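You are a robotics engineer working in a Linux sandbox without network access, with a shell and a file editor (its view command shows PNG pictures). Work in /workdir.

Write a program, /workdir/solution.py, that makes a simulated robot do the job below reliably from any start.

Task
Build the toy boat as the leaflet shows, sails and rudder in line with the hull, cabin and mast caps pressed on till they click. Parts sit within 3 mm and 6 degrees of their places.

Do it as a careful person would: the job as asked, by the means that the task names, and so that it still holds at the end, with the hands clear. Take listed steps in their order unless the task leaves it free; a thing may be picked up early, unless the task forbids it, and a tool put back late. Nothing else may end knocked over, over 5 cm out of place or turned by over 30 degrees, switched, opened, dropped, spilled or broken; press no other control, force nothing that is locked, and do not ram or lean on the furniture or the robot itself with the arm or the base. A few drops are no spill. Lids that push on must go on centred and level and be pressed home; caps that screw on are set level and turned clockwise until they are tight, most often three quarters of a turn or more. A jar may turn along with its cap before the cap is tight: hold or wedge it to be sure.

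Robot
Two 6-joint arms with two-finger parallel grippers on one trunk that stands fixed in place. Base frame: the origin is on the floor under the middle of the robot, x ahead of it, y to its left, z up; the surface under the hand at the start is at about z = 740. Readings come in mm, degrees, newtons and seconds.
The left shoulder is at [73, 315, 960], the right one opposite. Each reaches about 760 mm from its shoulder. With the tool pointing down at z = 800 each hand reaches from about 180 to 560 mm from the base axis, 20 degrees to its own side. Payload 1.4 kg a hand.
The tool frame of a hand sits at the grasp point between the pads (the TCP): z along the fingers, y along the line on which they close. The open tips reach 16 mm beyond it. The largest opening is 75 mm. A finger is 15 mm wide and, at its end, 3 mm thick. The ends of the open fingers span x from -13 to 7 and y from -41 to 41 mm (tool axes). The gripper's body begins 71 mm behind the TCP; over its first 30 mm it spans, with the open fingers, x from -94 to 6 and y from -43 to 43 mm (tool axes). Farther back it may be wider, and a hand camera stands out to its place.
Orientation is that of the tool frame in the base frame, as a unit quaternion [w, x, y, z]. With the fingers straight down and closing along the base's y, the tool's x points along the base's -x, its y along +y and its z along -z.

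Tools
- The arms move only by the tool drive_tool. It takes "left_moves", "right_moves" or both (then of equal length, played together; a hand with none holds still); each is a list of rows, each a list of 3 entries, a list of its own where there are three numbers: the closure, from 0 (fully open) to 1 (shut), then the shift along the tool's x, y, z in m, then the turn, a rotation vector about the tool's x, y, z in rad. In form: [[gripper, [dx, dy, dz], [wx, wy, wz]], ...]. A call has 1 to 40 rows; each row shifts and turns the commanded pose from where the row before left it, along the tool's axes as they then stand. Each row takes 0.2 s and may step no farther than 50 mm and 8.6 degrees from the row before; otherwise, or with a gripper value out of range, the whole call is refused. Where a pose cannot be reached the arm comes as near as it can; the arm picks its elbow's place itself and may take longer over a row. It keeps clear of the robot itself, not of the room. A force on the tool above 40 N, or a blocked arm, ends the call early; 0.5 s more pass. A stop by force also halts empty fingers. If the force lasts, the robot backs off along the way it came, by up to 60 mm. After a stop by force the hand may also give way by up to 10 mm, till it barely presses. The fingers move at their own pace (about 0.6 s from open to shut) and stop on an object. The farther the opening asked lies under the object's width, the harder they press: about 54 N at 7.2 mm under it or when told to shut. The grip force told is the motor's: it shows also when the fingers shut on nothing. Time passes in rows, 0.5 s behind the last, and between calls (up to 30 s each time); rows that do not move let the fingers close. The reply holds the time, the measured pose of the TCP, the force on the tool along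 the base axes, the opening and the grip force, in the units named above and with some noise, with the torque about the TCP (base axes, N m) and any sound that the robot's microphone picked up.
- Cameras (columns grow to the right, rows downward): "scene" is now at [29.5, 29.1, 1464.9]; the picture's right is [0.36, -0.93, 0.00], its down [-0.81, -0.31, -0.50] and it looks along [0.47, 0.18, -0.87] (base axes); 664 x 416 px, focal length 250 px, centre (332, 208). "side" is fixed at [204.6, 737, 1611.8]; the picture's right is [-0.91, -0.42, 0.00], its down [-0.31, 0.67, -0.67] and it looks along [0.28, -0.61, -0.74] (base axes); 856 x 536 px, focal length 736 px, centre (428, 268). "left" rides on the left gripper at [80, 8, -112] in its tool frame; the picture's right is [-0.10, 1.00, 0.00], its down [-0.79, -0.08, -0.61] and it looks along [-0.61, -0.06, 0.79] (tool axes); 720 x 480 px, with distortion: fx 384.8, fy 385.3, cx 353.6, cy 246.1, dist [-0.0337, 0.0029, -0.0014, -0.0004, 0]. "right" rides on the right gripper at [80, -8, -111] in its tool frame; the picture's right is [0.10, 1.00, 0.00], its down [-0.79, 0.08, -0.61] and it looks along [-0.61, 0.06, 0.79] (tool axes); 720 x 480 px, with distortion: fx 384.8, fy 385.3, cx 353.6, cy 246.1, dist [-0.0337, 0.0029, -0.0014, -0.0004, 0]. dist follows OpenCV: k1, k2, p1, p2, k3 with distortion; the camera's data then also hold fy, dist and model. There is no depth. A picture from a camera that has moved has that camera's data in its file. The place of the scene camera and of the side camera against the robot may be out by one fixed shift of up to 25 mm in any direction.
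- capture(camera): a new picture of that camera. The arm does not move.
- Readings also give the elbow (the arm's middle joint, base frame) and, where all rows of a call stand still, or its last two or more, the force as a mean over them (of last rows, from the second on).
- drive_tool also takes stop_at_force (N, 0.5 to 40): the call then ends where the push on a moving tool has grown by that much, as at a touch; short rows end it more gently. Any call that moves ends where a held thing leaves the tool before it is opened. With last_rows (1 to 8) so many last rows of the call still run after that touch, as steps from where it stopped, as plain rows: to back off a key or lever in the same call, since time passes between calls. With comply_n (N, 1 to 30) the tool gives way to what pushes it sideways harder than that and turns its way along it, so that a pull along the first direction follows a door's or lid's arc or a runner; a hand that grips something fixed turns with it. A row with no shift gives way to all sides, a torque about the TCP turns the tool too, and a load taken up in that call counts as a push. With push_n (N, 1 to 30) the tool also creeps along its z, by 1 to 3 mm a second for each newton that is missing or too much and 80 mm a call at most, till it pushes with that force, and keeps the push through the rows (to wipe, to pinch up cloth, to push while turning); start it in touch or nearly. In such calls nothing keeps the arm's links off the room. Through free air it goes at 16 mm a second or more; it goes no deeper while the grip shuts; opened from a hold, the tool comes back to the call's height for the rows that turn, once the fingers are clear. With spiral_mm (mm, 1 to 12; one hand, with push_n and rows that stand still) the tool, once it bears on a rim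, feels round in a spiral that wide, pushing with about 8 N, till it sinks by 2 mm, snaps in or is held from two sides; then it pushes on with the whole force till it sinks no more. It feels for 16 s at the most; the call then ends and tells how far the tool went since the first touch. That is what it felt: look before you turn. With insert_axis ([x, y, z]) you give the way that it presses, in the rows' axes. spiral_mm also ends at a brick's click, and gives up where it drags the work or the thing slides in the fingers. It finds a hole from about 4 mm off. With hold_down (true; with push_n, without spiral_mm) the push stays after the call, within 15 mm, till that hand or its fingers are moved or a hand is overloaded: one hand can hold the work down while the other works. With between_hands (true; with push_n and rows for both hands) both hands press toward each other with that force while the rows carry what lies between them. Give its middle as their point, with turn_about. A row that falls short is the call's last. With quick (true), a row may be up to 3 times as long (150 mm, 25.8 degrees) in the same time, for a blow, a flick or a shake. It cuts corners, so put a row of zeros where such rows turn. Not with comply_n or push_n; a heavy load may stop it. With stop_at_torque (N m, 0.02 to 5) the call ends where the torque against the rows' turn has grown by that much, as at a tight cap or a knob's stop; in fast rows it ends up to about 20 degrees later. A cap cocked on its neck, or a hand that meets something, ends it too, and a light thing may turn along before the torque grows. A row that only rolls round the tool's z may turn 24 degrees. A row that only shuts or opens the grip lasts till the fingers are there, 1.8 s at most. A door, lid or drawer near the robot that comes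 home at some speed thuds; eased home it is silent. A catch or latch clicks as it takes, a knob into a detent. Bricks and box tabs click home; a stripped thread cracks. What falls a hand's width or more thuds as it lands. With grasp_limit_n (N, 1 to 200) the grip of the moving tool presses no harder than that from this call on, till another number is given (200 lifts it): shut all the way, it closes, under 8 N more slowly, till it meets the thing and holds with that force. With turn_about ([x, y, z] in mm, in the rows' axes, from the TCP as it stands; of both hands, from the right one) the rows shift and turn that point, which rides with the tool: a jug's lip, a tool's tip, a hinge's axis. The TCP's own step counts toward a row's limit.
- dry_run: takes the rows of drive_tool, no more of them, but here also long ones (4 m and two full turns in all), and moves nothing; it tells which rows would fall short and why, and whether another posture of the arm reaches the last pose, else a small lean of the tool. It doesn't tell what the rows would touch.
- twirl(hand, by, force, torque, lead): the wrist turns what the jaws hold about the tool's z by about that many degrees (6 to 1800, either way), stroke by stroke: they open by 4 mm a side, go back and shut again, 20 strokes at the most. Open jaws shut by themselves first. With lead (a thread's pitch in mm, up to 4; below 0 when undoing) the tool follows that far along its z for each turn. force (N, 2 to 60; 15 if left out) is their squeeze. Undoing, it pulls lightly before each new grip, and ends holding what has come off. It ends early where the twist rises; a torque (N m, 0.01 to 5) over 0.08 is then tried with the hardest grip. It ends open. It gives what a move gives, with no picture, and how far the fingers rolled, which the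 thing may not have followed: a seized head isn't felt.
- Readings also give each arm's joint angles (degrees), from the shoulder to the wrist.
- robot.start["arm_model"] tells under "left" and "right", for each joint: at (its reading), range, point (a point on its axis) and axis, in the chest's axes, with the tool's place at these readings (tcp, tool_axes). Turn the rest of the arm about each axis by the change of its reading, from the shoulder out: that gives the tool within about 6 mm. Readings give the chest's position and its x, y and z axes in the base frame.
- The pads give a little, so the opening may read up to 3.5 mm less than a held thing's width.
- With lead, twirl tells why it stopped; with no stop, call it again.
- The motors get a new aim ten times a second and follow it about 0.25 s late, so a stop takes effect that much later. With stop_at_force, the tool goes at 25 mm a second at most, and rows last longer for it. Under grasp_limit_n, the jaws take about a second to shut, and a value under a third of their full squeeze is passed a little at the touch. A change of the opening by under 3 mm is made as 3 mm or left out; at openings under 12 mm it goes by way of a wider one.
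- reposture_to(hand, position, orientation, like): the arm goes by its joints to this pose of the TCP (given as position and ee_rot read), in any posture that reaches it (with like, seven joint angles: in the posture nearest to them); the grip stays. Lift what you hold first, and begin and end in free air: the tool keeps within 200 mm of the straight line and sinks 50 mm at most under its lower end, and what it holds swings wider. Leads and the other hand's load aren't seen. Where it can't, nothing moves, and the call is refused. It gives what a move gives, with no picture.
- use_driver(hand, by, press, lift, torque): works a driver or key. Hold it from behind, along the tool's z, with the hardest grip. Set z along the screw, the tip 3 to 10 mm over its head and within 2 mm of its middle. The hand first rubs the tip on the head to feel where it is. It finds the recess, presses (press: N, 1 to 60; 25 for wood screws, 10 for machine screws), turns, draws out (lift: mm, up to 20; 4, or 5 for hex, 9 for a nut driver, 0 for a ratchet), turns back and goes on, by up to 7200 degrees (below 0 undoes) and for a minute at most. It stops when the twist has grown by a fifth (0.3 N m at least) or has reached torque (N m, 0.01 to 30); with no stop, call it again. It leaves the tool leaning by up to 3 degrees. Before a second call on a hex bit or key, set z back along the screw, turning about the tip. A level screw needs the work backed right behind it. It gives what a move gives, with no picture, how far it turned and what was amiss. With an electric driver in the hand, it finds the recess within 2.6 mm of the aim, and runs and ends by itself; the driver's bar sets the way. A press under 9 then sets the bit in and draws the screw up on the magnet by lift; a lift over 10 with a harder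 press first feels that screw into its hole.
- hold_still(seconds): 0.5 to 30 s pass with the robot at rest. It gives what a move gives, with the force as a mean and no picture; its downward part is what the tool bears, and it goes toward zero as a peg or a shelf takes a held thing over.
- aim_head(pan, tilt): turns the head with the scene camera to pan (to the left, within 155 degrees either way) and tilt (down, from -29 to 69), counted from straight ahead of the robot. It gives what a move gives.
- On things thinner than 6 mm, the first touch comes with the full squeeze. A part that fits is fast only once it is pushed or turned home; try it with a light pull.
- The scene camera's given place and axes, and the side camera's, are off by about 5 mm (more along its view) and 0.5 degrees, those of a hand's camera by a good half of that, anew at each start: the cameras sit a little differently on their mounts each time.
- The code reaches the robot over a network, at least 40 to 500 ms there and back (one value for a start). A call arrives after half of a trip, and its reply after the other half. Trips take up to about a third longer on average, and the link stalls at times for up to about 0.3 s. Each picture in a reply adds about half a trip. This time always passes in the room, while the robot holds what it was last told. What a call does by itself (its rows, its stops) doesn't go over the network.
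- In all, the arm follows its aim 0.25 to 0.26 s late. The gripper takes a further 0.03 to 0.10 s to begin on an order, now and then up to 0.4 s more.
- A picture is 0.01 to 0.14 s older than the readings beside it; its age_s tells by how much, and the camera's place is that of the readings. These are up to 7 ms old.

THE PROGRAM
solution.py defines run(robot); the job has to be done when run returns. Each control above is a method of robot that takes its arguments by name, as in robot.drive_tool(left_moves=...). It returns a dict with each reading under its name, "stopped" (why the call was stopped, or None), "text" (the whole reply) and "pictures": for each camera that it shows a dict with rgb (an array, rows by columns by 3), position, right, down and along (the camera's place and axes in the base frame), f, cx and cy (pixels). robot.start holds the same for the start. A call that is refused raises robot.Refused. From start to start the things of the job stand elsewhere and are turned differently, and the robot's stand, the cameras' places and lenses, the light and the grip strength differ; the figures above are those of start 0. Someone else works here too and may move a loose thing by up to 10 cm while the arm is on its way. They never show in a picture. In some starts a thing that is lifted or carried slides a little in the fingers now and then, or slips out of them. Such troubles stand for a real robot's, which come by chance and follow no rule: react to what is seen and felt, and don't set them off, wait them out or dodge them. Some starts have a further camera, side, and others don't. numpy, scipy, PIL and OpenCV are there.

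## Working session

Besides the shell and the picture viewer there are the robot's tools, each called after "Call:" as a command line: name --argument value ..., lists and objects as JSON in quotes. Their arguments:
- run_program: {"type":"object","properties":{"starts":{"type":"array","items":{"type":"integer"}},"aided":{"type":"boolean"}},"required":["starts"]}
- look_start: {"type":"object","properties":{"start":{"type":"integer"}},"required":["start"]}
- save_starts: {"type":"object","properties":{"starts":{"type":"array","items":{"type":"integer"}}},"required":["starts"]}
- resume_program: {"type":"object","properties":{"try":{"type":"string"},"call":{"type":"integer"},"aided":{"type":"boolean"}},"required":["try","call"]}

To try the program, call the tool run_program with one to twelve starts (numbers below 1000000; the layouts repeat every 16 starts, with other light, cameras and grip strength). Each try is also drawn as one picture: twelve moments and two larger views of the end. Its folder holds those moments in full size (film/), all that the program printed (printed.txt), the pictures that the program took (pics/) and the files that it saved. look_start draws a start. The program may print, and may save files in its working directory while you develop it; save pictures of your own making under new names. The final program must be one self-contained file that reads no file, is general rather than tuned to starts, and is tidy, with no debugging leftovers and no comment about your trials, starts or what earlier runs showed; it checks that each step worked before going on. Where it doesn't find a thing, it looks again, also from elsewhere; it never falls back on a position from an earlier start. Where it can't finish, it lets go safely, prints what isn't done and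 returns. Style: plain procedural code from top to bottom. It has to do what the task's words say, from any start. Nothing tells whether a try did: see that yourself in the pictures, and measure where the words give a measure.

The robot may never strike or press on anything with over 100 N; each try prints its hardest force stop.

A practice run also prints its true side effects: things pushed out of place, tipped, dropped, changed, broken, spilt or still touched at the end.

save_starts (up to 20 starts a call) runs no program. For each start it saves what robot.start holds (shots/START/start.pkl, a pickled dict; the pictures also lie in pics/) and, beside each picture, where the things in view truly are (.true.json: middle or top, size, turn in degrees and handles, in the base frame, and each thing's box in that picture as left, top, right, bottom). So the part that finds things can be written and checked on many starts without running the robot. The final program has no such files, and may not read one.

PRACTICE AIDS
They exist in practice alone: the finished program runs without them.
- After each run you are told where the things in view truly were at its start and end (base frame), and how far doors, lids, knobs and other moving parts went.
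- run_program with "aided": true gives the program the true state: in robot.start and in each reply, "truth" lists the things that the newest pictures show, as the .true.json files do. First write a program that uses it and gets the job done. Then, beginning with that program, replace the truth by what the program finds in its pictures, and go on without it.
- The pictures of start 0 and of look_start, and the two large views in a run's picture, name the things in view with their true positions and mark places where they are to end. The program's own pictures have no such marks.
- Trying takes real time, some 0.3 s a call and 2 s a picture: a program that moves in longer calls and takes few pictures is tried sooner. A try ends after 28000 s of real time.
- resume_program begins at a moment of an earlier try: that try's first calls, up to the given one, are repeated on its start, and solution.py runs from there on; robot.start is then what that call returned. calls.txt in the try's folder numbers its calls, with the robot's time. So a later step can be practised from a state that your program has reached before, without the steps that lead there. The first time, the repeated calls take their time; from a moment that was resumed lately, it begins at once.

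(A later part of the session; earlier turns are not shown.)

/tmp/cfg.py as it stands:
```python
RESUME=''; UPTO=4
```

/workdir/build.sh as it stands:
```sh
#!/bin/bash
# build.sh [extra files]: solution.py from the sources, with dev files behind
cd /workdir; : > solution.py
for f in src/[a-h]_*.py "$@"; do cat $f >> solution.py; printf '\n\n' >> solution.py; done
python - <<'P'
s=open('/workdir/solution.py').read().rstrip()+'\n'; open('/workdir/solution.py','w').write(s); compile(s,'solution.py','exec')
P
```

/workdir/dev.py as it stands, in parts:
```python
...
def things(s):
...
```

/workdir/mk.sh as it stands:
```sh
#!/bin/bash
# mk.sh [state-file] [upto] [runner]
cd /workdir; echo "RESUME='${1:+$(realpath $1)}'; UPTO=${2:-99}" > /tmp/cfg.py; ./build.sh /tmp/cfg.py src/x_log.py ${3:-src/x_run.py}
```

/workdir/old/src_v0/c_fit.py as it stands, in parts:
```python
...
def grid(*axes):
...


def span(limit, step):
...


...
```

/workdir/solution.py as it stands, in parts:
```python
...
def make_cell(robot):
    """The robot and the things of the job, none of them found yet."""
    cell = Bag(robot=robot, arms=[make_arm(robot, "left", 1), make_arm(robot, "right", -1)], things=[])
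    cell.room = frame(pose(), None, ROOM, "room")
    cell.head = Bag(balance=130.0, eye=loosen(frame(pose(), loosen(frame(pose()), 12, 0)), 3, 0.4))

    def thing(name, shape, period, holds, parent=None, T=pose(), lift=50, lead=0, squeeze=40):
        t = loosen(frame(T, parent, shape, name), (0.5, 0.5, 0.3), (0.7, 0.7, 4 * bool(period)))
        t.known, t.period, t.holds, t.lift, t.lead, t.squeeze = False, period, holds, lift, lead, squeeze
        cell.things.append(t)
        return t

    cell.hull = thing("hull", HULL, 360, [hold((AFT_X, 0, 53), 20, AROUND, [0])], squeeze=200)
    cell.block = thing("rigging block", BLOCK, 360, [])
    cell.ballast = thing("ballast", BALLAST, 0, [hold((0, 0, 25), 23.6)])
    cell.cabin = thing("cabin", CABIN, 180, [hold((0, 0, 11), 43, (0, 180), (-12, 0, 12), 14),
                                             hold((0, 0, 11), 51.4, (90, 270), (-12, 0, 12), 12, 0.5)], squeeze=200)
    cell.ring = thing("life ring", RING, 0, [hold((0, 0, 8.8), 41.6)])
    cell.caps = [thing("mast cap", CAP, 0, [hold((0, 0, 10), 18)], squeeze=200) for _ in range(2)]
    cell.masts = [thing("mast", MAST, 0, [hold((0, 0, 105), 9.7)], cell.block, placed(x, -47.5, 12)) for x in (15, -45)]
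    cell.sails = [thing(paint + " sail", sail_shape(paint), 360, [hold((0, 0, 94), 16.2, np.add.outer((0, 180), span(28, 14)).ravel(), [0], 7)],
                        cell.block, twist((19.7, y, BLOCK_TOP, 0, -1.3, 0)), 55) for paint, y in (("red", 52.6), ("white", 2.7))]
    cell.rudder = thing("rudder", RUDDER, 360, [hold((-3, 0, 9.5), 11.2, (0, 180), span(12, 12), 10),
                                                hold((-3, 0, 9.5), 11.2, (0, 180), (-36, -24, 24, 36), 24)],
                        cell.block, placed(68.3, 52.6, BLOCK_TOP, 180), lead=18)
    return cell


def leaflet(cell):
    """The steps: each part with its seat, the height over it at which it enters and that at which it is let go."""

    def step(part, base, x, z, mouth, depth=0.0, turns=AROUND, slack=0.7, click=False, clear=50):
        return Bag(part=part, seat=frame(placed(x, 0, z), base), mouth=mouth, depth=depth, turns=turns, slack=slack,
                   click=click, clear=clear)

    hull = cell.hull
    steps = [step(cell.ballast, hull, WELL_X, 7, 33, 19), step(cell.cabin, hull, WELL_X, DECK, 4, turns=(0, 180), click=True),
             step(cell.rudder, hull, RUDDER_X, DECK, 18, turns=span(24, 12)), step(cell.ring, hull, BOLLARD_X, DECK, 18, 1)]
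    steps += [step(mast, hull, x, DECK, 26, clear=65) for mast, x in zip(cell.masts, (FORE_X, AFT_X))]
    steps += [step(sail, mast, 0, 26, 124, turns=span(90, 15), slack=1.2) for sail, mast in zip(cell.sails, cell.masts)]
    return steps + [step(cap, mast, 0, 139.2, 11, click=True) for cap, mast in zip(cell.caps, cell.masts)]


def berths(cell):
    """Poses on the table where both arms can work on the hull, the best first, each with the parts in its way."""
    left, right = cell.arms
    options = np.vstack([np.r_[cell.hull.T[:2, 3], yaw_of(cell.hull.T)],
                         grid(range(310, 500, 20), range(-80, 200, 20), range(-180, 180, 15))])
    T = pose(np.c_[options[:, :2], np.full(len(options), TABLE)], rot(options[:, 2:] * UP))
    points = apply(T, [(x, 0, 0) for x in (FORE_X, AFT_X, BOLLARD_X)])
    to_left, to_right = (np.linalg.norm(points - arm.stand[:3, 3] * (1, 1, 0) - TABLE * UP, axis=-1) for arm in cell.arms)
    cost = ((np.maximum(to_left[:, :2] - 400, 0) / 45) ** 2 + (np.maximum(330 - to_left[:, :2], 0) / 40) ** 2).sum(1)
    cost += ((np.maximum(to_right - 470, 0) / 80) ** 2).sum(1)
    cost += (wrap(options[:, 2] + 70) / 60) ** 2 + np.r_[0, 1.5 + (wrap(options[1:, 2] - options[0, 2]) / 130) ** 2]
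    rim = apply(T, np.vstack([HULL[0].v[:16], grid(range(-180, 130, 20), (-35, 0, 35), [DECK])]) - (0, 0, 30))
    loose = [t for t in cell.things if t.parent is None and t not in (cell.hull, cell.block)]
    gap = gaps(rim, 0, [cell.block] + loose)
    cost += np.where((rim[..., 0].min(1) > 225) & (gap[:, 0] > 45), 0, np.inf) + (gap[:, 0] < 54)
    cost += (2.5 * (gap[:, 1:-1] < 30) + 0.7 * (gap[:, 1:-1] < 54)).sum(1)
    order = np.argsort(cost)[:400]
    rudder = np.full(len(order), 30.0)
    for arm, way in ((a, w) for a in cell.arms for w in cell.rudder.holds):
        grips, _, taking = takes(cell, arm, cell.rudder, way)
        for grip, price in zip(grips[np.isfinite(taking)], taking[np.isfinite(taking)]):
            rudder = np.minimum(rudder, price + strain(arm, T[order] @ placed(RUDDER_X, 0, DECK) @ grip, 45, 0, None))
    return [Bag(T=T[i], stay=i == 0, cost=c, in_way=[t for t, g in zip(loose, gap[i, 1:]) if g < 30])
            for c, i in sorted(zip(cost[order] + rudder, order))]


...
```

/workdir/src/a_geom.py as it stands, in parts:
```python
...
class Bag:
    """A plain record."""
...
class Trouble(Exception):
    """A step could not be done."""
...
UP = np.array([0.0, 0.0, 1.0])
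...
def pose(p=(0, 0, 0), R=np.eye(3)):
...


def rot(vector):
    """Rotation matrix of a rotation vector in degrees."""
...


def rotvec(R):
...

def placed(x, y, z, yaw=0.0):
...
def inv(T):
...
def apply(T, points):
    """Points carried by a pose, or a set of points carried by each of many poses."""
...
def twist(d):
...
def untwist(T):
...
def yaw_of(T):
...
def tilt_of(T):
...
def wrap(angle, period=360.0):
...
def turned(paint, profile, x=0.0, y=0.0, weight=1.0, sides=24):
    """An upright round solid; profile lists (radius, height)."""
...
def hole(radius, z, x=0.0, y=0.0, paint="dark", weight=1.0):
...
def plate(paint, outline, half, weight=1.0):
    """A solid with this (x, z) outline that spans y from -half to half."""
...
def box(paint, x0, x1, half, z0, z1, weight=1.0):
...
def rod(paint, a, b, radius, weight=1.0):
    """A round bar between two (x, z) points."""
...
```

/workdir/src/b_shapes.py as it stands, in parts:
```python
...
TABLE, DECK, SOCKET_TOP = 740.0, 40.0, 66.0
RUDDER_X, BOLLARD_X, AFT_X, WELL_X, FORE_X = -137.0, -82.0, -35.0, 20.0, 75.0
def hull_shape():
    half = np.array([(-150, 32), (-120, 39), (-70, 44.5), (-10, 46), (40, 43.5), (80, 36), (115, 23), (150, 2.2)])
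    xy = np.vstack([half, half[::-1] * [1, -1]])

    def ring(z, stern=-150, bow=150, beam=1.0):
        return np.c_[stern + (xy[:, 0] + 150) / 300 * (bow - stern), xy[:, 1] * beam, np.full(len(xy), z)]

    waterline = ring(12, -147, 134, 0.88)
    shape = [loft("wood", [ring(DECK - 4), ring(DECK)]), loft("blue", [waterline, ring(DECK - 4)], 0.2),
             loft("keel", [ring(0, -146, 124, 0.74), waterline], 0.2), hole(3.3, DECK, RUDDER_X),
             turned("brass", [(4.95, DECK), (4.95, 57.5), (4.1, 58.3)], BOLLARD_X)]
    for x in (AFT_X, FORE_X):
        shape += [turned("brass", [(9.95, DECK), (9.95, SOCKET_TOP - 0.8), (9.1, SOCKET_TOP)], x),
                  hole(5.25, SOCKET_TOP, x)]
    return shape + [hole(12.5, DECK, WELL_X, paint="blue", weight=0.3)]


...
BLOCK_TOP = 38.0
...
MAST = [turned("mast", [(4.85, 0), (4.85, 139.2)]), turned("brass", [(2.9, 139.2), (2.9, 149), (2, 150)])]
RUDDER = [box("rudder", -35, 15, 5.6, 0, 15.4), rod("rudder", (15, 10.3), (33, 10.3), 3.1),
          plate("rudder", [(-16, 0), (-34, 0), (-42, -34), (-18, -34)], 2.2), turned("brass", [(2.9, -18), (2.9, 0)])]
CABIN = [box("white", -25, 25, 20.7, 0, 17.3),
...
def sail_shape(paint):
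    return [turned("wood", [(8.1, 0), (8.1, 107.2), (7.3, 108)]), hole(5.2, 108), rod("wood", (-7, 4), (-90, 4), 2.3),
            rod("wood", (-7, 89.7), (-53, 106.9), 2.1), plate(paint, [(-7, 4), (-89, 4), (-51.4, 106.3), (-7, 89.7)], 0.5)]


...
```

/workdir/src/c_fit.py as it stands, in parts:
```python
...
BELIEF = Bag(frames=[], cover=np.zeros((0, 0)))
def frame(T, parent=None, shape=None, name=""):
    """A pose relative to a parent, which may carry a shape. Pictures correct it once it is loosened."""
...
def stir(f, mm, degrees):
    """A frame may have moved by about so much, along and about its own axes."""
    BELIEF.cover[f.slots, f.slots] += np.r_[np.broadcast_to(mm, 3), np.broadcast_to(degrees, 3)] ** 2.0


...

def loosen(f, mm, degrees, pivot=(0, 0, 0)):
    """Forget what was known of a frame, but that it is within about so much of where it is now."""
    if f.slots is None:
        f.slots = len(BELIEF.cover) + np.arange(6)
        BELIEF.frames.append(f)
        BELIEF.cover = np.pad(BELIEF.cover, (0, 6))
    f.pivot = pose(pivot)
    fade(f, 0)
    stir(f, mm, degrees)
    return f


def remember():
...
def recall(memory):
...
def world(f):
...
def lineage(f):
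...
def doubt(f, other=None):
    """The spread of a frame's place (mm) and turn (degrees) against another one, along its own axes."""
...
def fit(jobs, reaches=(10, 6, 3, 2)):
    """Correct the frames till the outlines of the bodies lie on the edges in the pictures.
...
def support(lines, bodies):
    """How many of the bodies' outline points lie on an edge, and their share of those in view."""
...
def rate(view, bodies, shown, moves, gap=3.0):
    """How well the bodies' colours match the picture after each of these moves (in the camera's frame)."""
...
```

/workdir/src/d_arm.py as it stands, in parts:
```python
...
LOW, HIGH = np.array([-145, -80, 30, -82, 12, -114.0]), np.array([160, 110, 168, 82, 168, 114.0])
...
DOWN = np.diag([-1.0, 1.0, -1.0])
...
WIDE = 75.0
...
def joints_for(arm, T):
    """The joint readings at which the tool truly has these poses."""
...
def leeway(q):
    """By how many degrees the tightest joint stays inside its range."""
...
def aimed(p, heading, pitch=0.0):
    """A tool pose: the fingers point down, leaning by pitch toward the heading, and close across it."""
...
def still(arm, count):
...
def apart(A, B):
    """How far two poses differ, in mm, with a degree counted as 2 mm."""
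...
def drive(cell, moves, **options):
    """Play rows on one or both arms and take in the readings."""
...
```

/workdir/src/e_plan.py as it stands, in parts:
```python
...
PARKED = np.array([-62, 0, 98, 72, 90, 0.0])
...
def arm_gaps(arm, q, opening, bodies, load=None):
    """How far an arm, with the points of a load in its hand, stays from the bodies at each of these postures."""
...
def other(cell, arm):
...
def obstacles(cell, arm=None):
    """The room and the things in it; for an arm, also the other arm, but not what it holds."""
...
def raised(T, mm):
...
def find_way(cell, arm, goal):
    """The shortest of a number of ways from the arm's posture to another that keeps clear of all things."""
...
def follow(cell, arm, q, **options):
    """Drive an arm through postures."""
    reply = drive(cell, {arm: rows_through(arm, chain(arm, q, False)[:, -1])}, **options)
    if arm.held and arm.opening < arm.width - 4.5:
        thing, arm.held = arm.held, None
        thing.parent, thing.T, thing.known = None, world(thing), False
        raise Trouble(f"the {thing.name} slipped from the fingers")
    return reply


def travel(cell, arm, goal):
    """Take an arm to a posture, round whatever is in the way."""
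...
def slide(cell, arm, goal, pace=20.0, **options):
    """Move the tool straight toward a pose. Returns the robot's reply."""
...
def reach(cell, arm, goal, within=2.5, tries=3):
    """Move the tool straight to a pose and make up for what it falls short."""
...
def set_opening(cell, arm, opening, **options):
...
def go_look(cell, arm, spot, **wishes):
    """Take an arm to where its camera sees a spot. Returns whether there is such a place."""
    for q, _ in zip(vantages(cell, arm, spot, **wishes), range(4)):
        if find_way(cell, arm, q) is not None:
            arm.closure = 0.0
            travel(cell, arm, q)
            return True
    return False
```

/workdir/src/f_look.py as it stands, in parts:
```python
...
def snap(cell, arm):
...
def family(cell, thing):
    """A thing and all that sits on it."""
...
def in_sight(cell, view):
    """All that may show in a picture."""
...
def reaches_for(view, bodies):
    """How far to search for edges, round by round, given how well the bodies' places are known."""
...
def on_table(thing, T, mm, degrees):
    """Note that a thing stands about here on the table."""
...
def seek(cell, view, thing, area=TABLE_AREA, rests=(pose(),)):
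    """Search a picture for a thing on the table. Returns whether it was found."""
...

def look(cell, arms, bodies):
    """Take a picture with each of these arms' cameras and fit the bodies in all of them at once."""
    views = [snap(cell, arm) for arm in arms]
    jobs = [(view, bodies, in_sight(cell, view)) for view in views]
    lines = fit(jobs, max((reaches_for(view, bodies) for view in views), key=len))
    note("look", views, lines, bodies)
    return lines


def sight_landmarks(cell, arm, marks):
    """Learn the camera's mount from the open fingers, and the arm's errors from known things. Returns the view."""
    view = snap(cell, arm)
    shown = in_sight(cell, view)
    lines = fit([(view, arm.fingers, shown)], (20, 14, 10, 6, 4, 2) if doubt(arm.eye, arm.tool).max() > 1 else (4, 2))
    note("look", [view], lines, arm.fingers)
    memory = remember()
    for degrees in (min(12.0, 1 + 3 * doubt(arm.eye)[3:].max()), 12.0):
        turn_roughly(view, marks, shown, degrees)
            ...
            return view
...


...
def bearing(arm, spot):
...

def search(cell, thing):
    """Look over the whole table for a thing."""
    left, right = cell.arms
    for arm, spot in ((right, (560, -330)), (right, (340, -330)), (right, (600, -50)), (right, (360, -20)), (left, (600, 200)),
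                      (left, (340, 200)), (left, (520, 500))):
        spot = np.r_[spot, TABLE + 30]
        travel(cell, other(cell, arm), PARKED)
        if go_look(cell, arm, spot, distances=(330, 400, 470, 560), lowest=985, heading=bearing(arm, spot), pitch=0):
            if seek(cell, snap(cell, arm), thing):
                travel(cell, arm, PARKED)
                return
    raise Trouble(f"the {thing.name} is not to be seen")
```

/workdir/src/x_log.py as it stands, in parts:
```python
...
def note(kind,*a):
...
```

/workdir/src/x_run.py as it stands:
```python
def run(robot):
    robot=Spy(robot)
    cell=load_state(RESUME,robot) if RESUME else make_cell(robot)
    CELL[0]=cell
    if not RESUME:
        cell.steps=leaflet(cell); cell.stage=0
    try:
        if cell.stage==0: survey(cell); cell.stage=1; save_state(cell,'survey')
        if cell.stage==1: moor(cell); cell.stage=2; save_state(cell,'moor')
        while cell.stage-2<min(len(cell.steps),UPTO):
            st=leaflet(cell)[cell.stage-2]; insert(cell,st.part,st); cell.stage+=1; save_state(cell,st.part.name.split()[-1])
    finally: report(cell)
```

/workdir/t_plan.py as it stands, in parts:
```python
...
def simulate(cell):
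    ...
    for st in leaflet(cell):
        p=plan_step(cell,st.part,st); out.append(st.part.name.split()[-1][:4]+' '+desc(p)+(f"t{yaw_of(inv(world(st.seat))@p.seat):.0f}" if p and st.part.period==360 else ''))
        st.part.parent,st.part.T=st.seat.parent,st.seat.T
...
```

View /workdir/view/a.png

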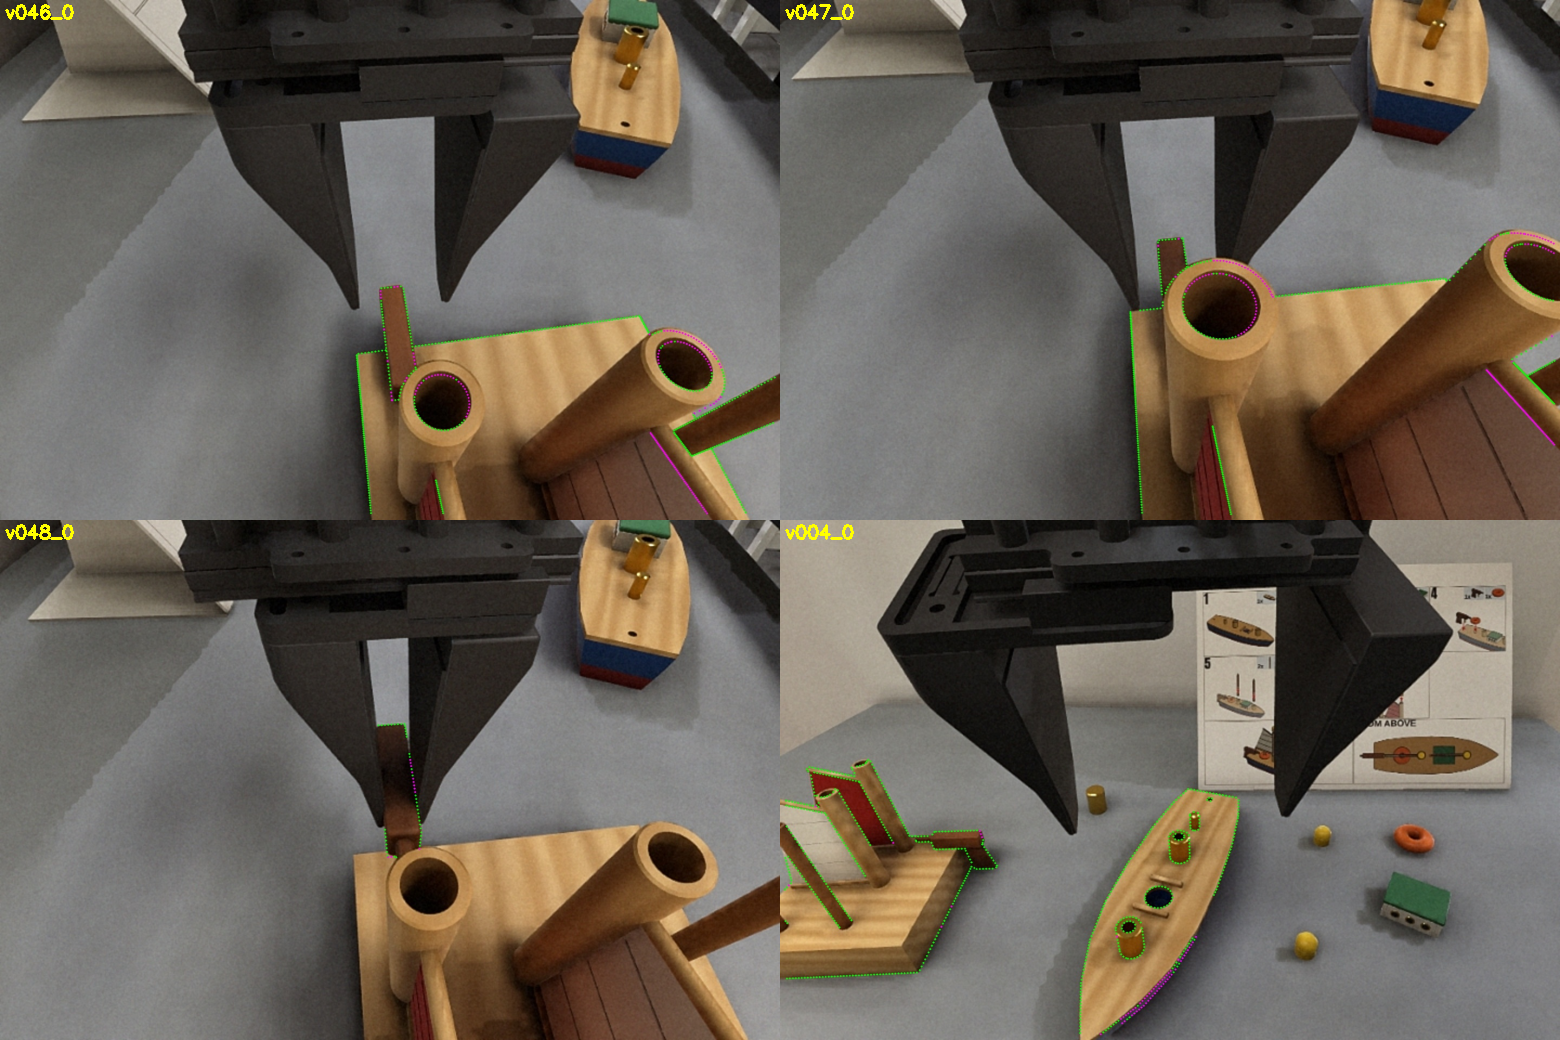

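```bash
cd /workdir && grep -v 'look v' runs/008_start13/log.txt | sed -n '/state moor/,/state cabin/p' | cut -c1-170 | sed 's/the force on the tool changed.*//' | head -60; grep -v 'look v' runs/008_start13/log.txt | sed -n '/state rudder/,/state ring/p' | cut -c1-170 | sed 's/the force on the tool changed.*//' | head -40
```

```text
[40 78] == state moor
[40 79] plan ballast left 1.4 [  0. -28.   0.] -105.1 23.6
[47 85] at grip ballast [ 0.8 -0.3 -0.  -0.  -0.   0. ]
[48 87] gripped 23.2 23.6
[49 89] lifted [ 0.2  0.2 -3.7] 23.2
[51 90] in hand [ 0.8 -0.   0.6  0.1 -0.2  0. ]
[55 105] off 5.4 22.0 1.0 0.0 [-4.1  3.5] [0.4 0.2 0.2 0.4 1.1 0.2]
[58 108] off 1.4 14.6 0.6 0.0 [0.2 1.4] [0.3 0.2 0.2 0.4 0.9 0.2]
[61 111] off 1.4 7.0 0.4 0.0 [ 0.9 -1. ] [0.3 0.2 0.2 0.4 0.8 0.2]
[64 114] off 1.5 3.0 0.1 0.0 [ 0.5 -1.4] [0.3 0.2 0.2 0.4 0.8 0.1]
[67 117] off 1.8 4.3 0.3 0.0 [1.4 1.2] [0.3 0.2 0.2 0.4 0.7 0.1]
[70 120] off 1.3 3.7 0.1 0.0 [-0.6  1.1] [0.3 0.2 0.2 0.4 0.7 0.1]
[73 123] off 1.8 2.1 0.3 0.0 [-1.5 -0.9] [0.3 0.2 0.2 0.4 0.7 0.1]
[76 126] off 0.8 2.7 0.1 0.0 [-0.8  0. ] [0.3 0.2 0.2 0.4 0.6 0.1]
[78 129] pushed 1.4 19.8 0.2 [-0.4  0.2  0.9]
[82 132] result ballast 0.0 0.0 0.0 0.0
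[82 132] == state ballast
[82 132] plan cabin right 1.1 [  0. -20.   0.] 74.9 43
[91 141] at grip cabin [-0.5  0.8  0.3 -0.2  0.2 -0.1]
[92 142] gripped 43.0 43
[93 143] lifted [ 0.2  0.8 -1.6] 43.0
[94 144] in hand [-0.7 -0.1  0.4 -0.1  0.4  0.1]
[98 154] off 2.4 25.0 0.0 0.6 [-2.4  0.2] [0.3 0.2 0.2 0.3 0.2 0.2]
[101 158] off 0.3 14.0 0.2 0.1 [-0.1 -0.3] [0.2 0.2 0.2 0.2 0.2 0.2]
[104 161] off 0.4 7.6 0.2 0.3 [ 0.4 -0.1] [0.2 0.2 0.2 0.2 0.2 0.2]
[107 164] off 0.6 3.9 0.3 0.4 [-0.5 -0.3] [0.2 0.2 0.2 0.2 0.2 0.2]
[108 166]   says stopped in row 4 (right hand): 
[108 166] pushed 0.6 5.9 0.2 [-0.6  0.2  0.9]
[110 168] blocked 0.4 5.5 0.2 [-0.6  0.2  0.9]
[113 171] off 0.9 5.3 0.2 0.0 [-0.9 -0. ] [0.3 0.2 0.2 0.4 0.2 0.3]
[116 174] off 0.3 5.7 0.1 0.1 [ 0.3 -0. ] [0.2 0.2 0.2 0.3 0.2 0.3]
[117 175]   says stopped in row 4 (right hand): 
[117 175] pushed 0.8 5.3 0.2 [-0.4 -0.4 -0.4]
[119 177] blocked 0.3 5.5 0.2 [-0.4 -0.4 -0.4]
[122 180] off 1.2 5.8 0.3 0.2 [-1.1  0.6] [0.3 0.2 0.2 0.3 0.2 0.3]
[125 183] off 1.3 6.0 0.2 0.2 [1.1 0.6] [0.2 0.2 0.2 0.3 0.2 0.3]
[128 186] off 1.3 4.3 0.2 0.2 [1.1 0.7] [0.2 0.2 0.2 0.3 0.2 0.2]
[131 190] off 0.3 2.3 0.1 0.1 [-0.2  0. ] [0.2 0.2 0.2 0.2 0.2 0.2]
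[132 192]   says stopped in row 3 (right hand): 
[132 192] pushed 0.7 1.4 0.2 [1.7 1.5 1.3]
[133 195]   says heard: snap
[133 195] pressed 12 -0.8 [-1.3 -1.7 12.6]
[134 198] pressed 20 -1.7 [-3.2 -4.4 20.9]
[135 202] pressed 28 -4.2 [-3.3 -5.2 28.8]
[141 209] result cabin 0.3 0.6 0.4 0.1
[141 209] == state cabin
[205 287] == state rudder
[205 287] plan life ring right 2.1 [  0. -28.   0.] 74.9 41.6
[212 295] at grip life ring [-0.7  0.8  0.5  0.1 -0.1  0.5]
[213 296] gripped 39.8 41.6
[214 298] lifted [ 4.   1.1 -3.4] 39.8
[216 299] in hand [-0.6 -0.2 -0.2 -0.2  0.3  0. ]
[220 309] off 4.3 24.1 0.4 0.0 [-2.8 -3.2] [0.4 0.3 0.3 0.4 0.5 0.2]
[223 312] off 3.0 15.9 0.5 0.0 [ 1.4 -2.6] [0.3 0.2 0.3 0.4 0.4 0.2]
[226 315] off 1.9 7.2 0.1 0.0 [1.5 1.2] [0.3 0.2 0.3 0.3 0.4 0.2]
[229 318] off 3.3 1.5 0.5 0.0 [-2.1  2.6] [0.3 0.2 0.3 0.3 0.4 0.2]
[232 321] off 1.0 3.5 0.3 0.0 [0.3 1. ] [0.3 0.2 0.3 0.3 0.3 0.2]
[235 324] off 0.6 2.7 0.2 0.0 [-0.2 -0.6] [0.3 0.2 0.2 0.3 0.3 0.2]
[236 326]   says stopped in row 5 (right hand): 
[236 326] pushed 2.2 17.1 0.4 [-0.9 -0.4 -1.7]
[238 328] blocked 1.3 16.7 0.4 [-0.9 -0.4 -1.7]
[241 331] off 2.0 6.4 2.4 0.0 [-0.4 -1.9] [0.4 0.3 0.3 0.6 0.6 0.2]
[244 334] off 1.2 4.0 0.9 0.0 [-1.  -0.5] [0.3 0.2 0.2 0.4 0.4 0.2]
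[247 338] off 0.3 3.4 0.4 0.0 [-0.3  0.2] [0.3 0.2 0.2 0.4 0.4 0.2]
[248 339]   says stopped in row 5 (right hand): 
[248 339] pushed 1.5 17.6 0.4 [-2.2 -2.2 -1. ]
[250 342] blocked 1.2 17.6 0.2 [-2.2 -2.2 -1. ]
[253 345] off 2.2 6.7 2.0 0.0 [-1.2  1.9] [0.5 0.2 0.3 0.6 0.5 0.2]
[256 348] off 1.0 3.2 0.6 0.0 [-0.5  0.8] [0.4 0.2 0.2 0.4 0.4 0.2]
[259 352] off 1.4 3.7 0.2 0.0 [ 0.  -1.4] [0.3 0.2 0.2 0.4 0.4 0.2]
[262 356] off 1.1 3.5 0.1 0.0 [ 0.2 -1.1] [0.3 0.2 0.2 0.3 0.4 0.1]
[265 359] off 0.2 3.3 0.2 0.0 [0.1 0.1] [0.3 0.2 0.2 0.3 0.3 0.1]
[266 361] pushed 1.7 3.1 0.4 [ 0.  -0.6  1.2]
[270 364] result life ring 0.4 0.5 0.2 0.0
[270 364] == state ring
```

```bash
cd /workdir && python - <<'E'
import re
def sub(f,a,b,n=1):
    s=open(f).read(); assert a in s,(f,a); open(f,'w').write(s.replace(a,b) if n==0 else s.replace(a,b,n))
sub('src/b_shapes.py','''RUDDER = [box("rudder", -35, 15, 5.6, 0, 15.4), rod("rudder", (15, 10.3), (33, 10.3), 3.1),
          plate("rudder", [(-16, 0), (-34, 0), (-42, -34), (-18, -34)], 2.2), turned("brass", [(2.9, -18), (2.9, 0)])]''',
'''RUDDER = [box("rudder", -39, 11, 5.8, 0, 15.4), rod("rudder", (11, 10.3), (29, 10.3), 3.1),
          plate("rudder", [(-20, 0), (-38, 0), (-46, -34), (-22, -34)], 2.2),
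          turned("brass", [(2, -20), (2.9, -19), (2.9, 0)])]''')
sub('src/b_shapes.py','hole(5.2, 108)','hole(5.45, 108)')
sub('src/c_fit.py','''def loosen(f, mm, degrees, pivot=(0, 0, 0)):
    """Forget what was known of a frame, but that it is within about so much of where it is now."""''','''def loosen(f, mm, degrees, pivot=np.eye(4)):
    """Forget what was known of a frame, but that it is within about so much of where it is now, in the pivot's axes."""''')
sub('src/c_fit.py','f.pivot = pose(pivot)','f.pivot = pivot')
sub('src/c_fit.py','along and about its own axes."""\n    BELIEF','along and about the axes of its pivot."""\n    BELIEF')
s=open('src/f_look.py').read()
a=s.index('def look(cell'); b=s.index('def sight_landmarks')
s=s[:a]+'''def match(cell, views, things):
    """Fit these things, with all that sits on them, in all the pictures at once."""
    bodies = [body for thing in things for body in family(cell, thing) if body.known]
    lines = fit([(view, bodies, in_sight(cell, view)) for view in views],
                max((reaches_for(view, bodies) for view in views), key=len))
    note("look", views, lines, bodies)
    return lines


def belied(lines, thing):
    """Whether the pictures show that a thing is not where it is thought to be."""
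    good, share = support(lines, [thing])
    expected = sum(o.weight.sum() for o in lines if o.body is thing)
    return expected >= 12 and share < (0.5 if thing.parent else 0.66)


def regain(cell, views, thing):
    """Find how a thing has slid and swung between the fingers."""
    moves = thing.pivot @ twist(grid(span(15, 3), [0], span(24, 3), [0], span(60, 4), [0])) @ inv(thing.pivot)
    score = 0
    for view in views:
        T = inv(world(view.eye)) @ world(thing)
        score = score + rate(view, [thing], in_sight(cell, view), T @ moves @ inv(T), 2.0)
    tool_axes = thing.T @ thing.pivot
    thing.T = thing.T @ moves[score.argmax()]
    loosen(thing, (3, 0.5, 3), (1.5, 4, 1.5), inv(thing.T) @ tool_axes)


def look(cell, arms, things):
    """Look at things on the table or in a hand with these arms' cameras, and find anew those that have moved."""
    views = [snap(cell, arm) for arm in arms]
    memory = remember()
    lines = match(cell, views, things)
    amiss = [thing for thing in things if belied(lines, thing)]
    if not amiss:
        return lines
    recall(memory)
    for thing in amiss:
        was = thing.T
        if thing.parent:
            regain(cell, views, thing)
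        elif not any(seek(cell, view, thing, was[:2, 3] + [[-130], [130]]) for view in views):
            raise Trouble(f"the {thing.name} is not where it was")
        elif np.linalg.norm((thing.T - was)[:3, 3]) > 12 or thing.period and apart(thing.T, was) > 20:
            raise Trouble(f"the {thing.name} has been moved")
    return match(cell, views, things)


'''+s[b:]
a=s.index('def search(')
s=s[:a]+'''def search(cell, thing):
    """Look for a thing where it was last, then over the whole table."""
    spots = [(560, -330), (340, -330), (600, -50), (360, -20), (600, 200), (340, 200), (520, 500)]
    for spot in [thing.T[:2, 3]] * bool(thing.T[2, 3]) + sorted(spots, key=lambda p: np.linalg.norm(p - thing.T[:2, 3])):
        spot = np.r_[spot, TABLE + 30]
        for arm in sorted(cell.arms, key=lambda a: np.linalg.norm(spot - a.stand[:3, 3])):
            travel(cell, other(cell, arm), PARKED)
            if go_look(cell, arm, spot, distances=(330, 400, 470, 560), lowest=985, heading=bearing(arm, spot), pitch=0):
                if seek(cell, snap(cell, arm), thing, rests=thing.rests):
                    return
    raise Trouble(f"the {thing.name} is not to be seen")
'''
open('src/f_look.py','w').write(s)
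sub('src/e_plan.py','''        if find_way(cell, arm, q) is not None:
            arm.closure = 0.0
''','''        if find_way(cell, arm, q) is not None:
            arm.closure *= bool(arm.held)
''')
E
cat > src/g_hand.py <<'E'
# ---------------------------------------------------------------- picking and placing

NIP = pose((0, 0, -12))
AROUND = np.arange(-180, 180, 15)
HOVER = 24.0


def hold(nip, width, headings=(0,), swings=AROUND, spare=9.0, cost=0.0):
    """A way to hold a thing: the fingertips close on the point nip, on one of the headings in the thing's axes.

    The hand may come turned by one of the swings; closing, it turns the thing along.
    """
    return Bag(nip=np.array(nip, float), width=width, headings=headings, swings=np.array(swings), spare=spare, cost=cost)


def spun(angles):
    return pose(R=rot(np.multiply.outer(angles, UP)))


def strain(arm, tools, lift, opening, bodies):
    """How awkward it is to take the tool straight down to each of these poses; infinite where it can't be done."""
    q = joints_for(arm, raised(tools.reshape(-1, 1, 4, 4), np.array([0, 0.4, 1]) * lift))
    room = leeway(q).min(1)
    cost = np.where(room > 0, 6 / (np.abs(room) + 3), np.inf)
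    able = np.flatnonzero(room > 0)
    for k in np.array_split(able, 1 + len(able) // 60) if len(able) and bodies else ():
        gap = arm_gaps(arm, q[k].reshape(-1, 6), opening, bodies).reshape(len(k), 3, -1).min(1)
        cost[k] += np.where(gap.min(1) > 0.8, (15 / (gap[:, :-1] ** 2 + 1)).sum(1), np.inf)
    return cost.reshape(tools.shape[:-2])


def takes(cell, arm, thing, way):
    """The grips of a way to hold a thing; for each, the best pose to pick it with and what that costs."""
    if any(a.held for a in cell.arms):
        grip = inv(thing.T)[None]
        return grip, world(thing) @ grip, np.array([0 if arm.held is thing and arm.way is way else np.inf])
    options = grid(way.headings, (-10, 0, 10, 20, 28, 36, 44, 52, 60))
    grips = aimed(way.nip, options[:, 0], options[:, 1]) @ NIP
    tools = world(thing) @ pose(way.nip * UP) @ spun(way.swings) @ pose(-way.nip * UP) @ grips[:, None]
    cost = strain(arm, tools, thing.lift, min(way.width + 2 * way.spare, WIDE), obstacles(cell))
    cost = cost + (way.swings / 35) ** 2 * bool(thing.period) + way.cost + ((options[:, 1:] - 20) / 30) ** 2
    best = cost.argmin(1), np.arange(len(cost))
    return grips, tools[best[::-1]], cost[best[::-1]]


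def plan_move(cell, thing, seats, costs, lift):
    """The best arm and grip to take a thing to one of the seats, each with its cost; None if there is none."""
    best, bodies = None, [b for b in obstacles(cell) if b not in family(cell, thing)]
    for arm, way in ((a, w) for a in cell.arms for w in thing.holds):
        grips, tools, taking = takes(cell, arm, thing, way)
        able = np.flatnonzero(np.isfinite(taking))
        if len(able):
            total = taking[able, None] + costs + strain(arm, seats @ grips[able, None], lift, way.width + 12, bodies)
            i, j = np.unravel_index(total.argmin(), total.shape)
            if total[i, j] < (best.cost if best else np.inf):
                best = Bag(arm=arm, way=way, grip=grips[able[i]], tool=inv(world(thing)) @ tools[able[i]],
                           seat=seats[j], cost=total[i, j])
    return best


def plan_step(cell, step):
    """The best way to take a step's part to its seat, turned as little as may be."""
    turns, period = np.array(step.turns, float), step.part.period
    costs = (wrap(turns, period) / 25) ** 2 if period else 0 * turns
    return plan_move(cell, step.part, world(step.seat) @ spun(turns), costs, step.mouth + HOVER)


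def root_of(thing):
    return lineage(thing)[-1]


def grasp(cell, thing, plan):
    """Bring the fingers round a thing, by sight, and close them."""
    arm, way, base = plan.arm, plan.way, root_of(thing)
    travel(cell, other(cell, arm), PARKED)
    arm.closure = 1 - min(way.width + 2 * way.spare, WIDE) / WIDE
    travel(cell, arm, joints_for(arm, raised(world(thing) @ plan.tool, thing.lift)))
    for mm in (4, 1):
        stir(base, (mm, mm, 0), (0, 0, mm / 2))
        look(cell, [arm], [base])
        reach(cell, arm, raised(world(thing) @ plan.tool, 22))
    slide(cell, arm, raised(world(thing) @ plan.tool, 7))
    slide(cell, arm, world(thing) @ plan.tool, pace=4, stop_at_force=10)
    note("at grip", thing.name, untwist(inv(world(thing) @ plan.tool) @ world(arm.tool)))
    if apart(world(arm.tool), world(thing) @ plan.tool) > 7:
        raise Trouble(f"the fingers are blocked at the {thing.name}")
    set_opening(cell, arm, 0, grasp_limit_n=thing.squeeze)
    note("gripped", arm.opening, way.width)
    if not way.width - 4 < arm.opening < way.width + 2.5:
        set_opening(cell, arm, way.width + 2 * way.spare)
        raise Trouble(f"the fingers missed the {thing.name}")
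    nip = apply(inv(world(arm.tool)) @ world(thing), way.nip) * (1, 0, 1)
    thing.parent, thing.T = arm.tool, inv(plan.grip)
    thing.T[:3, 3] += nip - apply(thing.T, way.nip)
    loosen(thing, (1.5, 0.7, 1.5), (1.5, 2, 3), inv(thing.T) @ inv(NIP))
    arm.held, arm.way = thing, way


def look_at_load(cell, arms, things=()):
    """Look at what the first of the arms holds, which may have slid in its fingers, and at these further things."""
    thing = arms[0].held
    stir(thing, (3, 0.2, 3), (0.5, 4, 0.5))
    look(cell, arms, [thing, *things])
    note("in hand", untwist(thing.T @ pose(arms[0].way.nip)))


def pick(cell, thing, plan):
    """Take a thing and lift it clear, unless the hand holds it already."""
    arm = plan.arm
    if not arm.held:
        grasp(cell, thing, plan)
        top = raised(world(arm.tool), thing.lift)
        slide(cell, arm, top, pace=8)
        reach(cell, arm, top, 5)
    look_at_load(cell, [arm])


def let_go(cell, arm, parent, clear):
    """Open the fingers and draw the hand straight up. The thing that it held now sits on the parent."""
    thing, arm.held = arm.held, None
    thing.parent, thing.T = parent, (inv(world(parent)) if parent else pose()) @ world(thing)
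    set_opening(cell, arm, arm.way.width + 12)
    reach(cell, arm, raised(world(arm.tool), clear), 5)


def shift(cell, thing, plan):
    """Take a thing to another place on the table."""
    if plan is None:
        raise Trouble(f"the {thing.name} is out of reach")
    arm = plan.arm
    pick(cell, thing, plan)
    travel(cell, arm, np.clip(joints_for(arm, raised(plan.seat, thing.lift) @ inv(thing.T)), LOW, HIGH))
    look_at_load(cell, [arm])
    reach(cell, arm, raised(plan.seat, 10) @ inv(thing.T))
    slide(cell, arm, raised(plan.seat, -5) @ inv(thing.T), pace=4, stop_at_force=9)
    note("down", world(thing)[:3, 3], tilt_of(world(thing)))
    let_go(cell, arm, None, 45)
    on_table(thing, placed(*thing.T[:2, 3], TABLE, yaw_of(thing.T)), 3, 3)
    look(cell, [arm], [thing])


def misfit(thing, seat):
    """How far a thing's leading end lies beside the axis of its seat, how high the thing is over it, and its turn."""
    T = inv(world(seat)) @ world(thing)
    return Bag(aside=np.linalg.norm(apply(T, (0, 0, -thing.lead))[:2]), height=T[2, 3], tilt=tilt_of(T),
               turn=wrap(yaw_of(T), thing.period) if thing.period else 0.0)


def over(thing, seat, height):
    """The pose of the tool at which the thing in its fingers is so high over a seat."""
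    return world(seat) @ pose(height * UP) @ inv(thing.T)


def line_up(cell, arms, seat, step):
    """Bring the part in the first arm's hand, by sight, to just over the mouth of its seat."""
    thing = step.part
    for turn in range(8):
        off = misfit(thing, seat)
        note("off", off.aside, off.height - step.mouth, off.tilt, off.turn, (inv(world(seat)) @ world(thing))[:2, 3], doubt(thing, seat))
        if off.aside < step.slack + 0.1 * turn and off.height < step.mouth + 6 and off.tilt < 1 and abs(off.turn) < 1.2:
            return
        goal = over(thing, seat, step.mouth + np.clip((off.height - step.mouth) / 2 - 2, 3.5, 10))
        slide(cell, arms[0], goal)
        reach(cell, arms[0], goal, 1.5 * step.slack, 2)
        stir(thing, (0.4, 0.1, 0.4), (0.1, 0.4, 0.1))
        look(cell, arms, [thing, root_of(seat)])


def push(cell, arm, seat, force, **options):
    """Press what a hand holds toward its seat, and ease off again. Returns whether a click was heard."""
    way = world(arm.tool)[:3, :3].T @ -world(seat)[:3, 2]
    reply = drive(cell, {arm: still(arm, 6)}, push_n=force, insert_axis=way.tolist(), **options)
    note("pressed", force, misfit(arm.held, seat).height, arm.force)
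    slide(cell, arm, raised(world(arm.tool), np.clip(arm.force[2] / 4, 0, 9)))
    return any(word in reply["text"] for word in ("snap", "click"))


def lower(cell, arms, seat, step):
    """Take a part that is lined up down into its seat, feeling for the way where it sticks. Returns whether it is home."""
    arm, thing, clicked = arms[0], step.part, False
    for _ in range(6):
        height = misfit(thing, seat).height
        reply = slide(cell, arm, over(thing, seat, max(height - 45, -2.5)), pace=4, stop_at_force=7)
        off = misfit(thing, seat)
        note("pushed", off.aside, off.height, off.tilt, arm.force)
        if reply["stopped"] and off.height > 3:
            clicked |= push(cell, arm, seat, 10, spiral_mm=3)
        stir(root_of(seat), (1, 1, 0), (0, 0, 0.5))
        look_at_load(cell, arms, [root_of(seat)])
        off = misfit(thing, seat)
        note("seen", off.aside, off.height, off.tilt, arm.force)
        if off.height < 3:
            break
        if off.height > height - 2 or reply["stopped"] and off.height > step.mouth - 2:
            return False
    for force in (13, 21, 30) if step.click else ():
        clicked = clicked or push(cell, arm, seat, force)
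    note("clicked", clicked)
    return off.height < 3


def settle(cell, arms, step, T):
    """Let go of a part in its seat, and see that it stays there."""
    thing, base = step.part, root_of(step.seat)
    let_go(cell, arms[0], step.seat.parent, step.clear)
    thing.T = T
    loosen(thing, (0.6, 0.6, 1.5), (1.2, 1.2, 5 * bool(thing.period)))
    lines = look(cell, arms, [base])
    off = misfit(thing, step.seat)
    note("result", thing.name, off.aside, off.height, off.tilt, off.turn, support(lines, [thing]))


def insert(cell, step, plan):
    """Take a part to its seat and put it in."""
    arm, helper, thing, base = plan.arm, other(cell, plan.arm), step.part, root_of(step.seat)
    note("plan", thing.name, plan.arm.name, plan.cost, rotvec(plan.grip @ pose(R=DOWN)), yaw_of(plan.seat), plan.way.width)
    pick(cell, thing, plan)
    plan = plan_step(cell, step) or plan
    seat = frame(inv(world(step.seat.parent)) @ plan.seat, step.seat.parent)
    travel(cell, arm, np.clip(joints_for(arm, over(thing, seat, step.mouth + HOVER)), LOW, HIGH))
    mouth = apply(world(seat), (0, 0, step.mouth - thing.lead + 8))
    arms = [arm] + [helper] * go_look(cell, helper, mouth, across=yaw_of(world(arm.tool) @ pose(R=DOWN)))
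    for _ in range(4):
        stir(base, (3, 3, 0), (0, 0, 1.5))
        look_at_load(cell, arms, [base])
        line_up(cell, arms, seat, step)
        if lower(cell, arms, seat, step):
            return settle(cell, arms, step, seat.T)
        reach(cell, arm, over(thing, seat, step.mouth + 8))
    raise Trouble(f"the {thing.name} does not go in")
E
python - <<'E'
def sub(f,a,b,n=1):
    s=open(f).read(); assert a in s,(f,a); open(f,'w').write(s.replace(a,b) if n==0 else s.replace(a,b,n))
sub('/workdir/src/e_plan.py','arm.opening < arm.width - 4.5','arm.opening < arm.way.width - 4.5')
f='/workdir/src/h_job.py'
sub(f,'t.known, t.period, t.holds, t.lift, t.lead, t.squeeze = False, period, holds, lift, lead, squeeze','t.known, t.period, t.holds, t.lift, t.lead, t.squeeze = False, period, holds, lift, lead, squeeze\n        t.rests = [pose()]')
sub(f,'hold((-3, 0, 9.5)','hold((-5, 0, 9.5)',0)
sub(f,'placed(68.3, 52.6, BLOCK_TOP, 180), lead=18','placed(64.3, 52.6, BLOCK_TOP, 180), lead=20')
s=open(f).read(); a=s.index('def leaflet'); b=s.index('def berths')
s=s[:a]+'''def leaflet(cell):
    """The steps: each part with its seat, and the height over the seat at which it enters."""

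    def step(part, base, x, z, mouth, turns=AROUND, slack=0.9, click=False, clear=50):
        return Bag(part=part, seat=frame(placed(x, 0, z), base), mouth=mouth, turns=turns, slack=slack, click=click, clear=clear)

    hull = cell.hull
    steps = [step(cell.ballast, hull, WELL_X, DECK - 18, 18), step(cell.cabin, hull, WELL_X, DECK, 5.5, (0, 180), click=True),
             step(cell.rudder, hull, RUDDER_X, DECK, 20, span(24, 12)), step(cell.ring, hull, BOLLARD_X, DECK, 18)]
    steps += [step(mast, hull, x, DECK, 26, clear=65) for mast, x in zip(cell.masts, (FORE_X, AFT_X))]
    steps += [step(sail, mast, 0, 26, 124, span(90, 15), 1.2) for sail, mast in zip(cell.sails, cell.masts)]
    return steps + [step(cap, mast, 0, 139.2, 11, slack=0.6, click=True) for cap, mast in zip(cell.caps, cell.masts)]


'''+s[b:]
open(f,'w').write(s)
sub('/workdir/src/x_run.py','insert(cell,st.part,st)','insert(cell,st,plan_step(cell,st))')
sub('/workdir/t_plan.py','plan_step(cell,st.part,st)','plan_step(cell,st)')
E
./mk.sh && python t_plan.py 13
```

```text
13 7s [310.  40.] -105 c4.7  | hull L20/0.9 | way2 z57 | ball NONE | cabi R20/1.1 | rudd L0/2.8t0 | ring R20/2.9 | mast L20/0.6 | mast L20/0.6 | sail L28/1.4t0 | sail L28/1.3t0 | cap R20/0.9 | cap R28/1.1
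```

```bash
cd /workdir && cat > sub.py <<'E'
def sub(f,a,b,n=1):
    f='/workdir/src/'+[x for x in __import__('os').listdir('/workdir/src') if x.startswith(f)][0]
    s=open(f).read(); assert a in s,(f,a); open(f,'w').write(s.replace(a,b) if n==0 else s.replace(a,b,n))
def between(f,a,b,new):
    f='/workdir/src/'+[x for x in __import__('os').listdir('/workdir/src') if x.startswith(f)][0]
    s=open(f).read(); i=s.index(a); j=s.index(b,i+1) if b else len(s); open(f,'w').write(s[:i]+new+s[j:])
E
python - <<'E'
from sub import *
sub('b_','    return shape + [hole(12.5','    shape += [box("wood", WELL_X + x - 2, WELL_X + x + 2, 17, DECK, DECK + 5.5, 0) for x in (-20, 20)]\n    return shape + [hole(12.5')
sub('h_','hold((0, 0, 25), 23.6)','hold((0, 0, 27.5), 23.6)')
E
./mk.sh && python t_plan.py 13
```

```text
13 7s [310.  40.] -105 c4.7  | hull L20/0.9 | way2 z57 | ball L28/2.3 | cabi R20/1.1 | rudd L0/2.8t0 | ring R20/2.9 | mast L20/0.6 | mast L20/0.6 | sail L28/1.4t0 | sail L28/1.3t0 | cap R20/0.9 | cap R28/1.1
```

Call:
run_program --starts '[13]' --aided true

```text
start 13: the program crashed; ended at 360 s after 237 calls; force stops 0; side effects: boat ballast is still touched; picture: runs/009_start13/film.png
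truly, at the start (base frame, mm): boat hull middle [475.0, 119.0, 773.0], turned 168.0 degrees; ballast weight middle [626.0, 240.0, 756.0], turned 0.0 degrees; life ring middle [599.0, -144.0, 747.0], turned -84.0 degrees; rudder middle [500.0, 359.0, 769.0], turned 101.0 degrees; mast middle [379.0, 455.0, 827.0], turned -79.0 degrees; white sail middle [433.0, 443.0, 831.0], turned -79.0 degrees; mast middle [391.0, 396.0, 827.0], turned -79.0 degrees; red sail middle [482.0, 453.0, 831.0], turned -79.0 degrees; boat cabin middle [499.0, -115.0, 751.0], turned 64.0 degrees; mast cap middle [443.0, -8.0, 750.0], turned 156.0 degrees; mast cap middle [591.0, -42.0, 750.0], turned -24.0 degrees; rigging block middle [435.0, 420.0, 777.0], turned -79.0 degrees
truly, at the end (base frame, mm): boat hull middle [305.0, 67.0, 773.0], turned -117.0 degrees; ballast weight middle [295.0, 50.0, 802.0], turned -108.0 degrees; life ring middle [599.0, -144.0, 747.0], turned -84.0 degrees; rudder middle [500.0, 359.0, 769.0], turned 101.0 degrees; mast middle [379.0, 455.0, 827.0], turned -79.0 degrees; white sail middle [433.0, 443.0, 831.0], turned -79.0 degrees; mast middle [391.0, 396.0, 827.0], turned -79.0 degrees; red sail middle [482.0, 453.0, 831.0], turned -79.0 degrees; boat cabin middle [499.0, -115.0, 751.0], turned 64.0 degrees; mast cap middle [443.0, -8.0, 750.0], turned 156.0 degrees; mast cap middle [591.0, -42.0, 750.0], turned -24.0 degrees; rigging block middle [435.0, 420.0, 777.0], turned -79.0 degrees; leaflet middle [794.0, -88.0, 873.0], turned -84.0 degrees
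Traceback (most recent call last):
  File "solution.py", line 1486, in run
    st=leaflet(cell)[cell.stage-2]; insert(cell,st,plan_step(cell,st)); cell.stage+=1; save_state(cell,st.part.name.split()[-1])
                                    ~~~~~~^^^^^^^^^^^^^^^^^^^^^^^^^^^^
  File "solution.py", line 1304, in insert
    raise Trouble(f"the {thing.name} does not go in")
<run_path>.Trouble: the ballast does not go in
```

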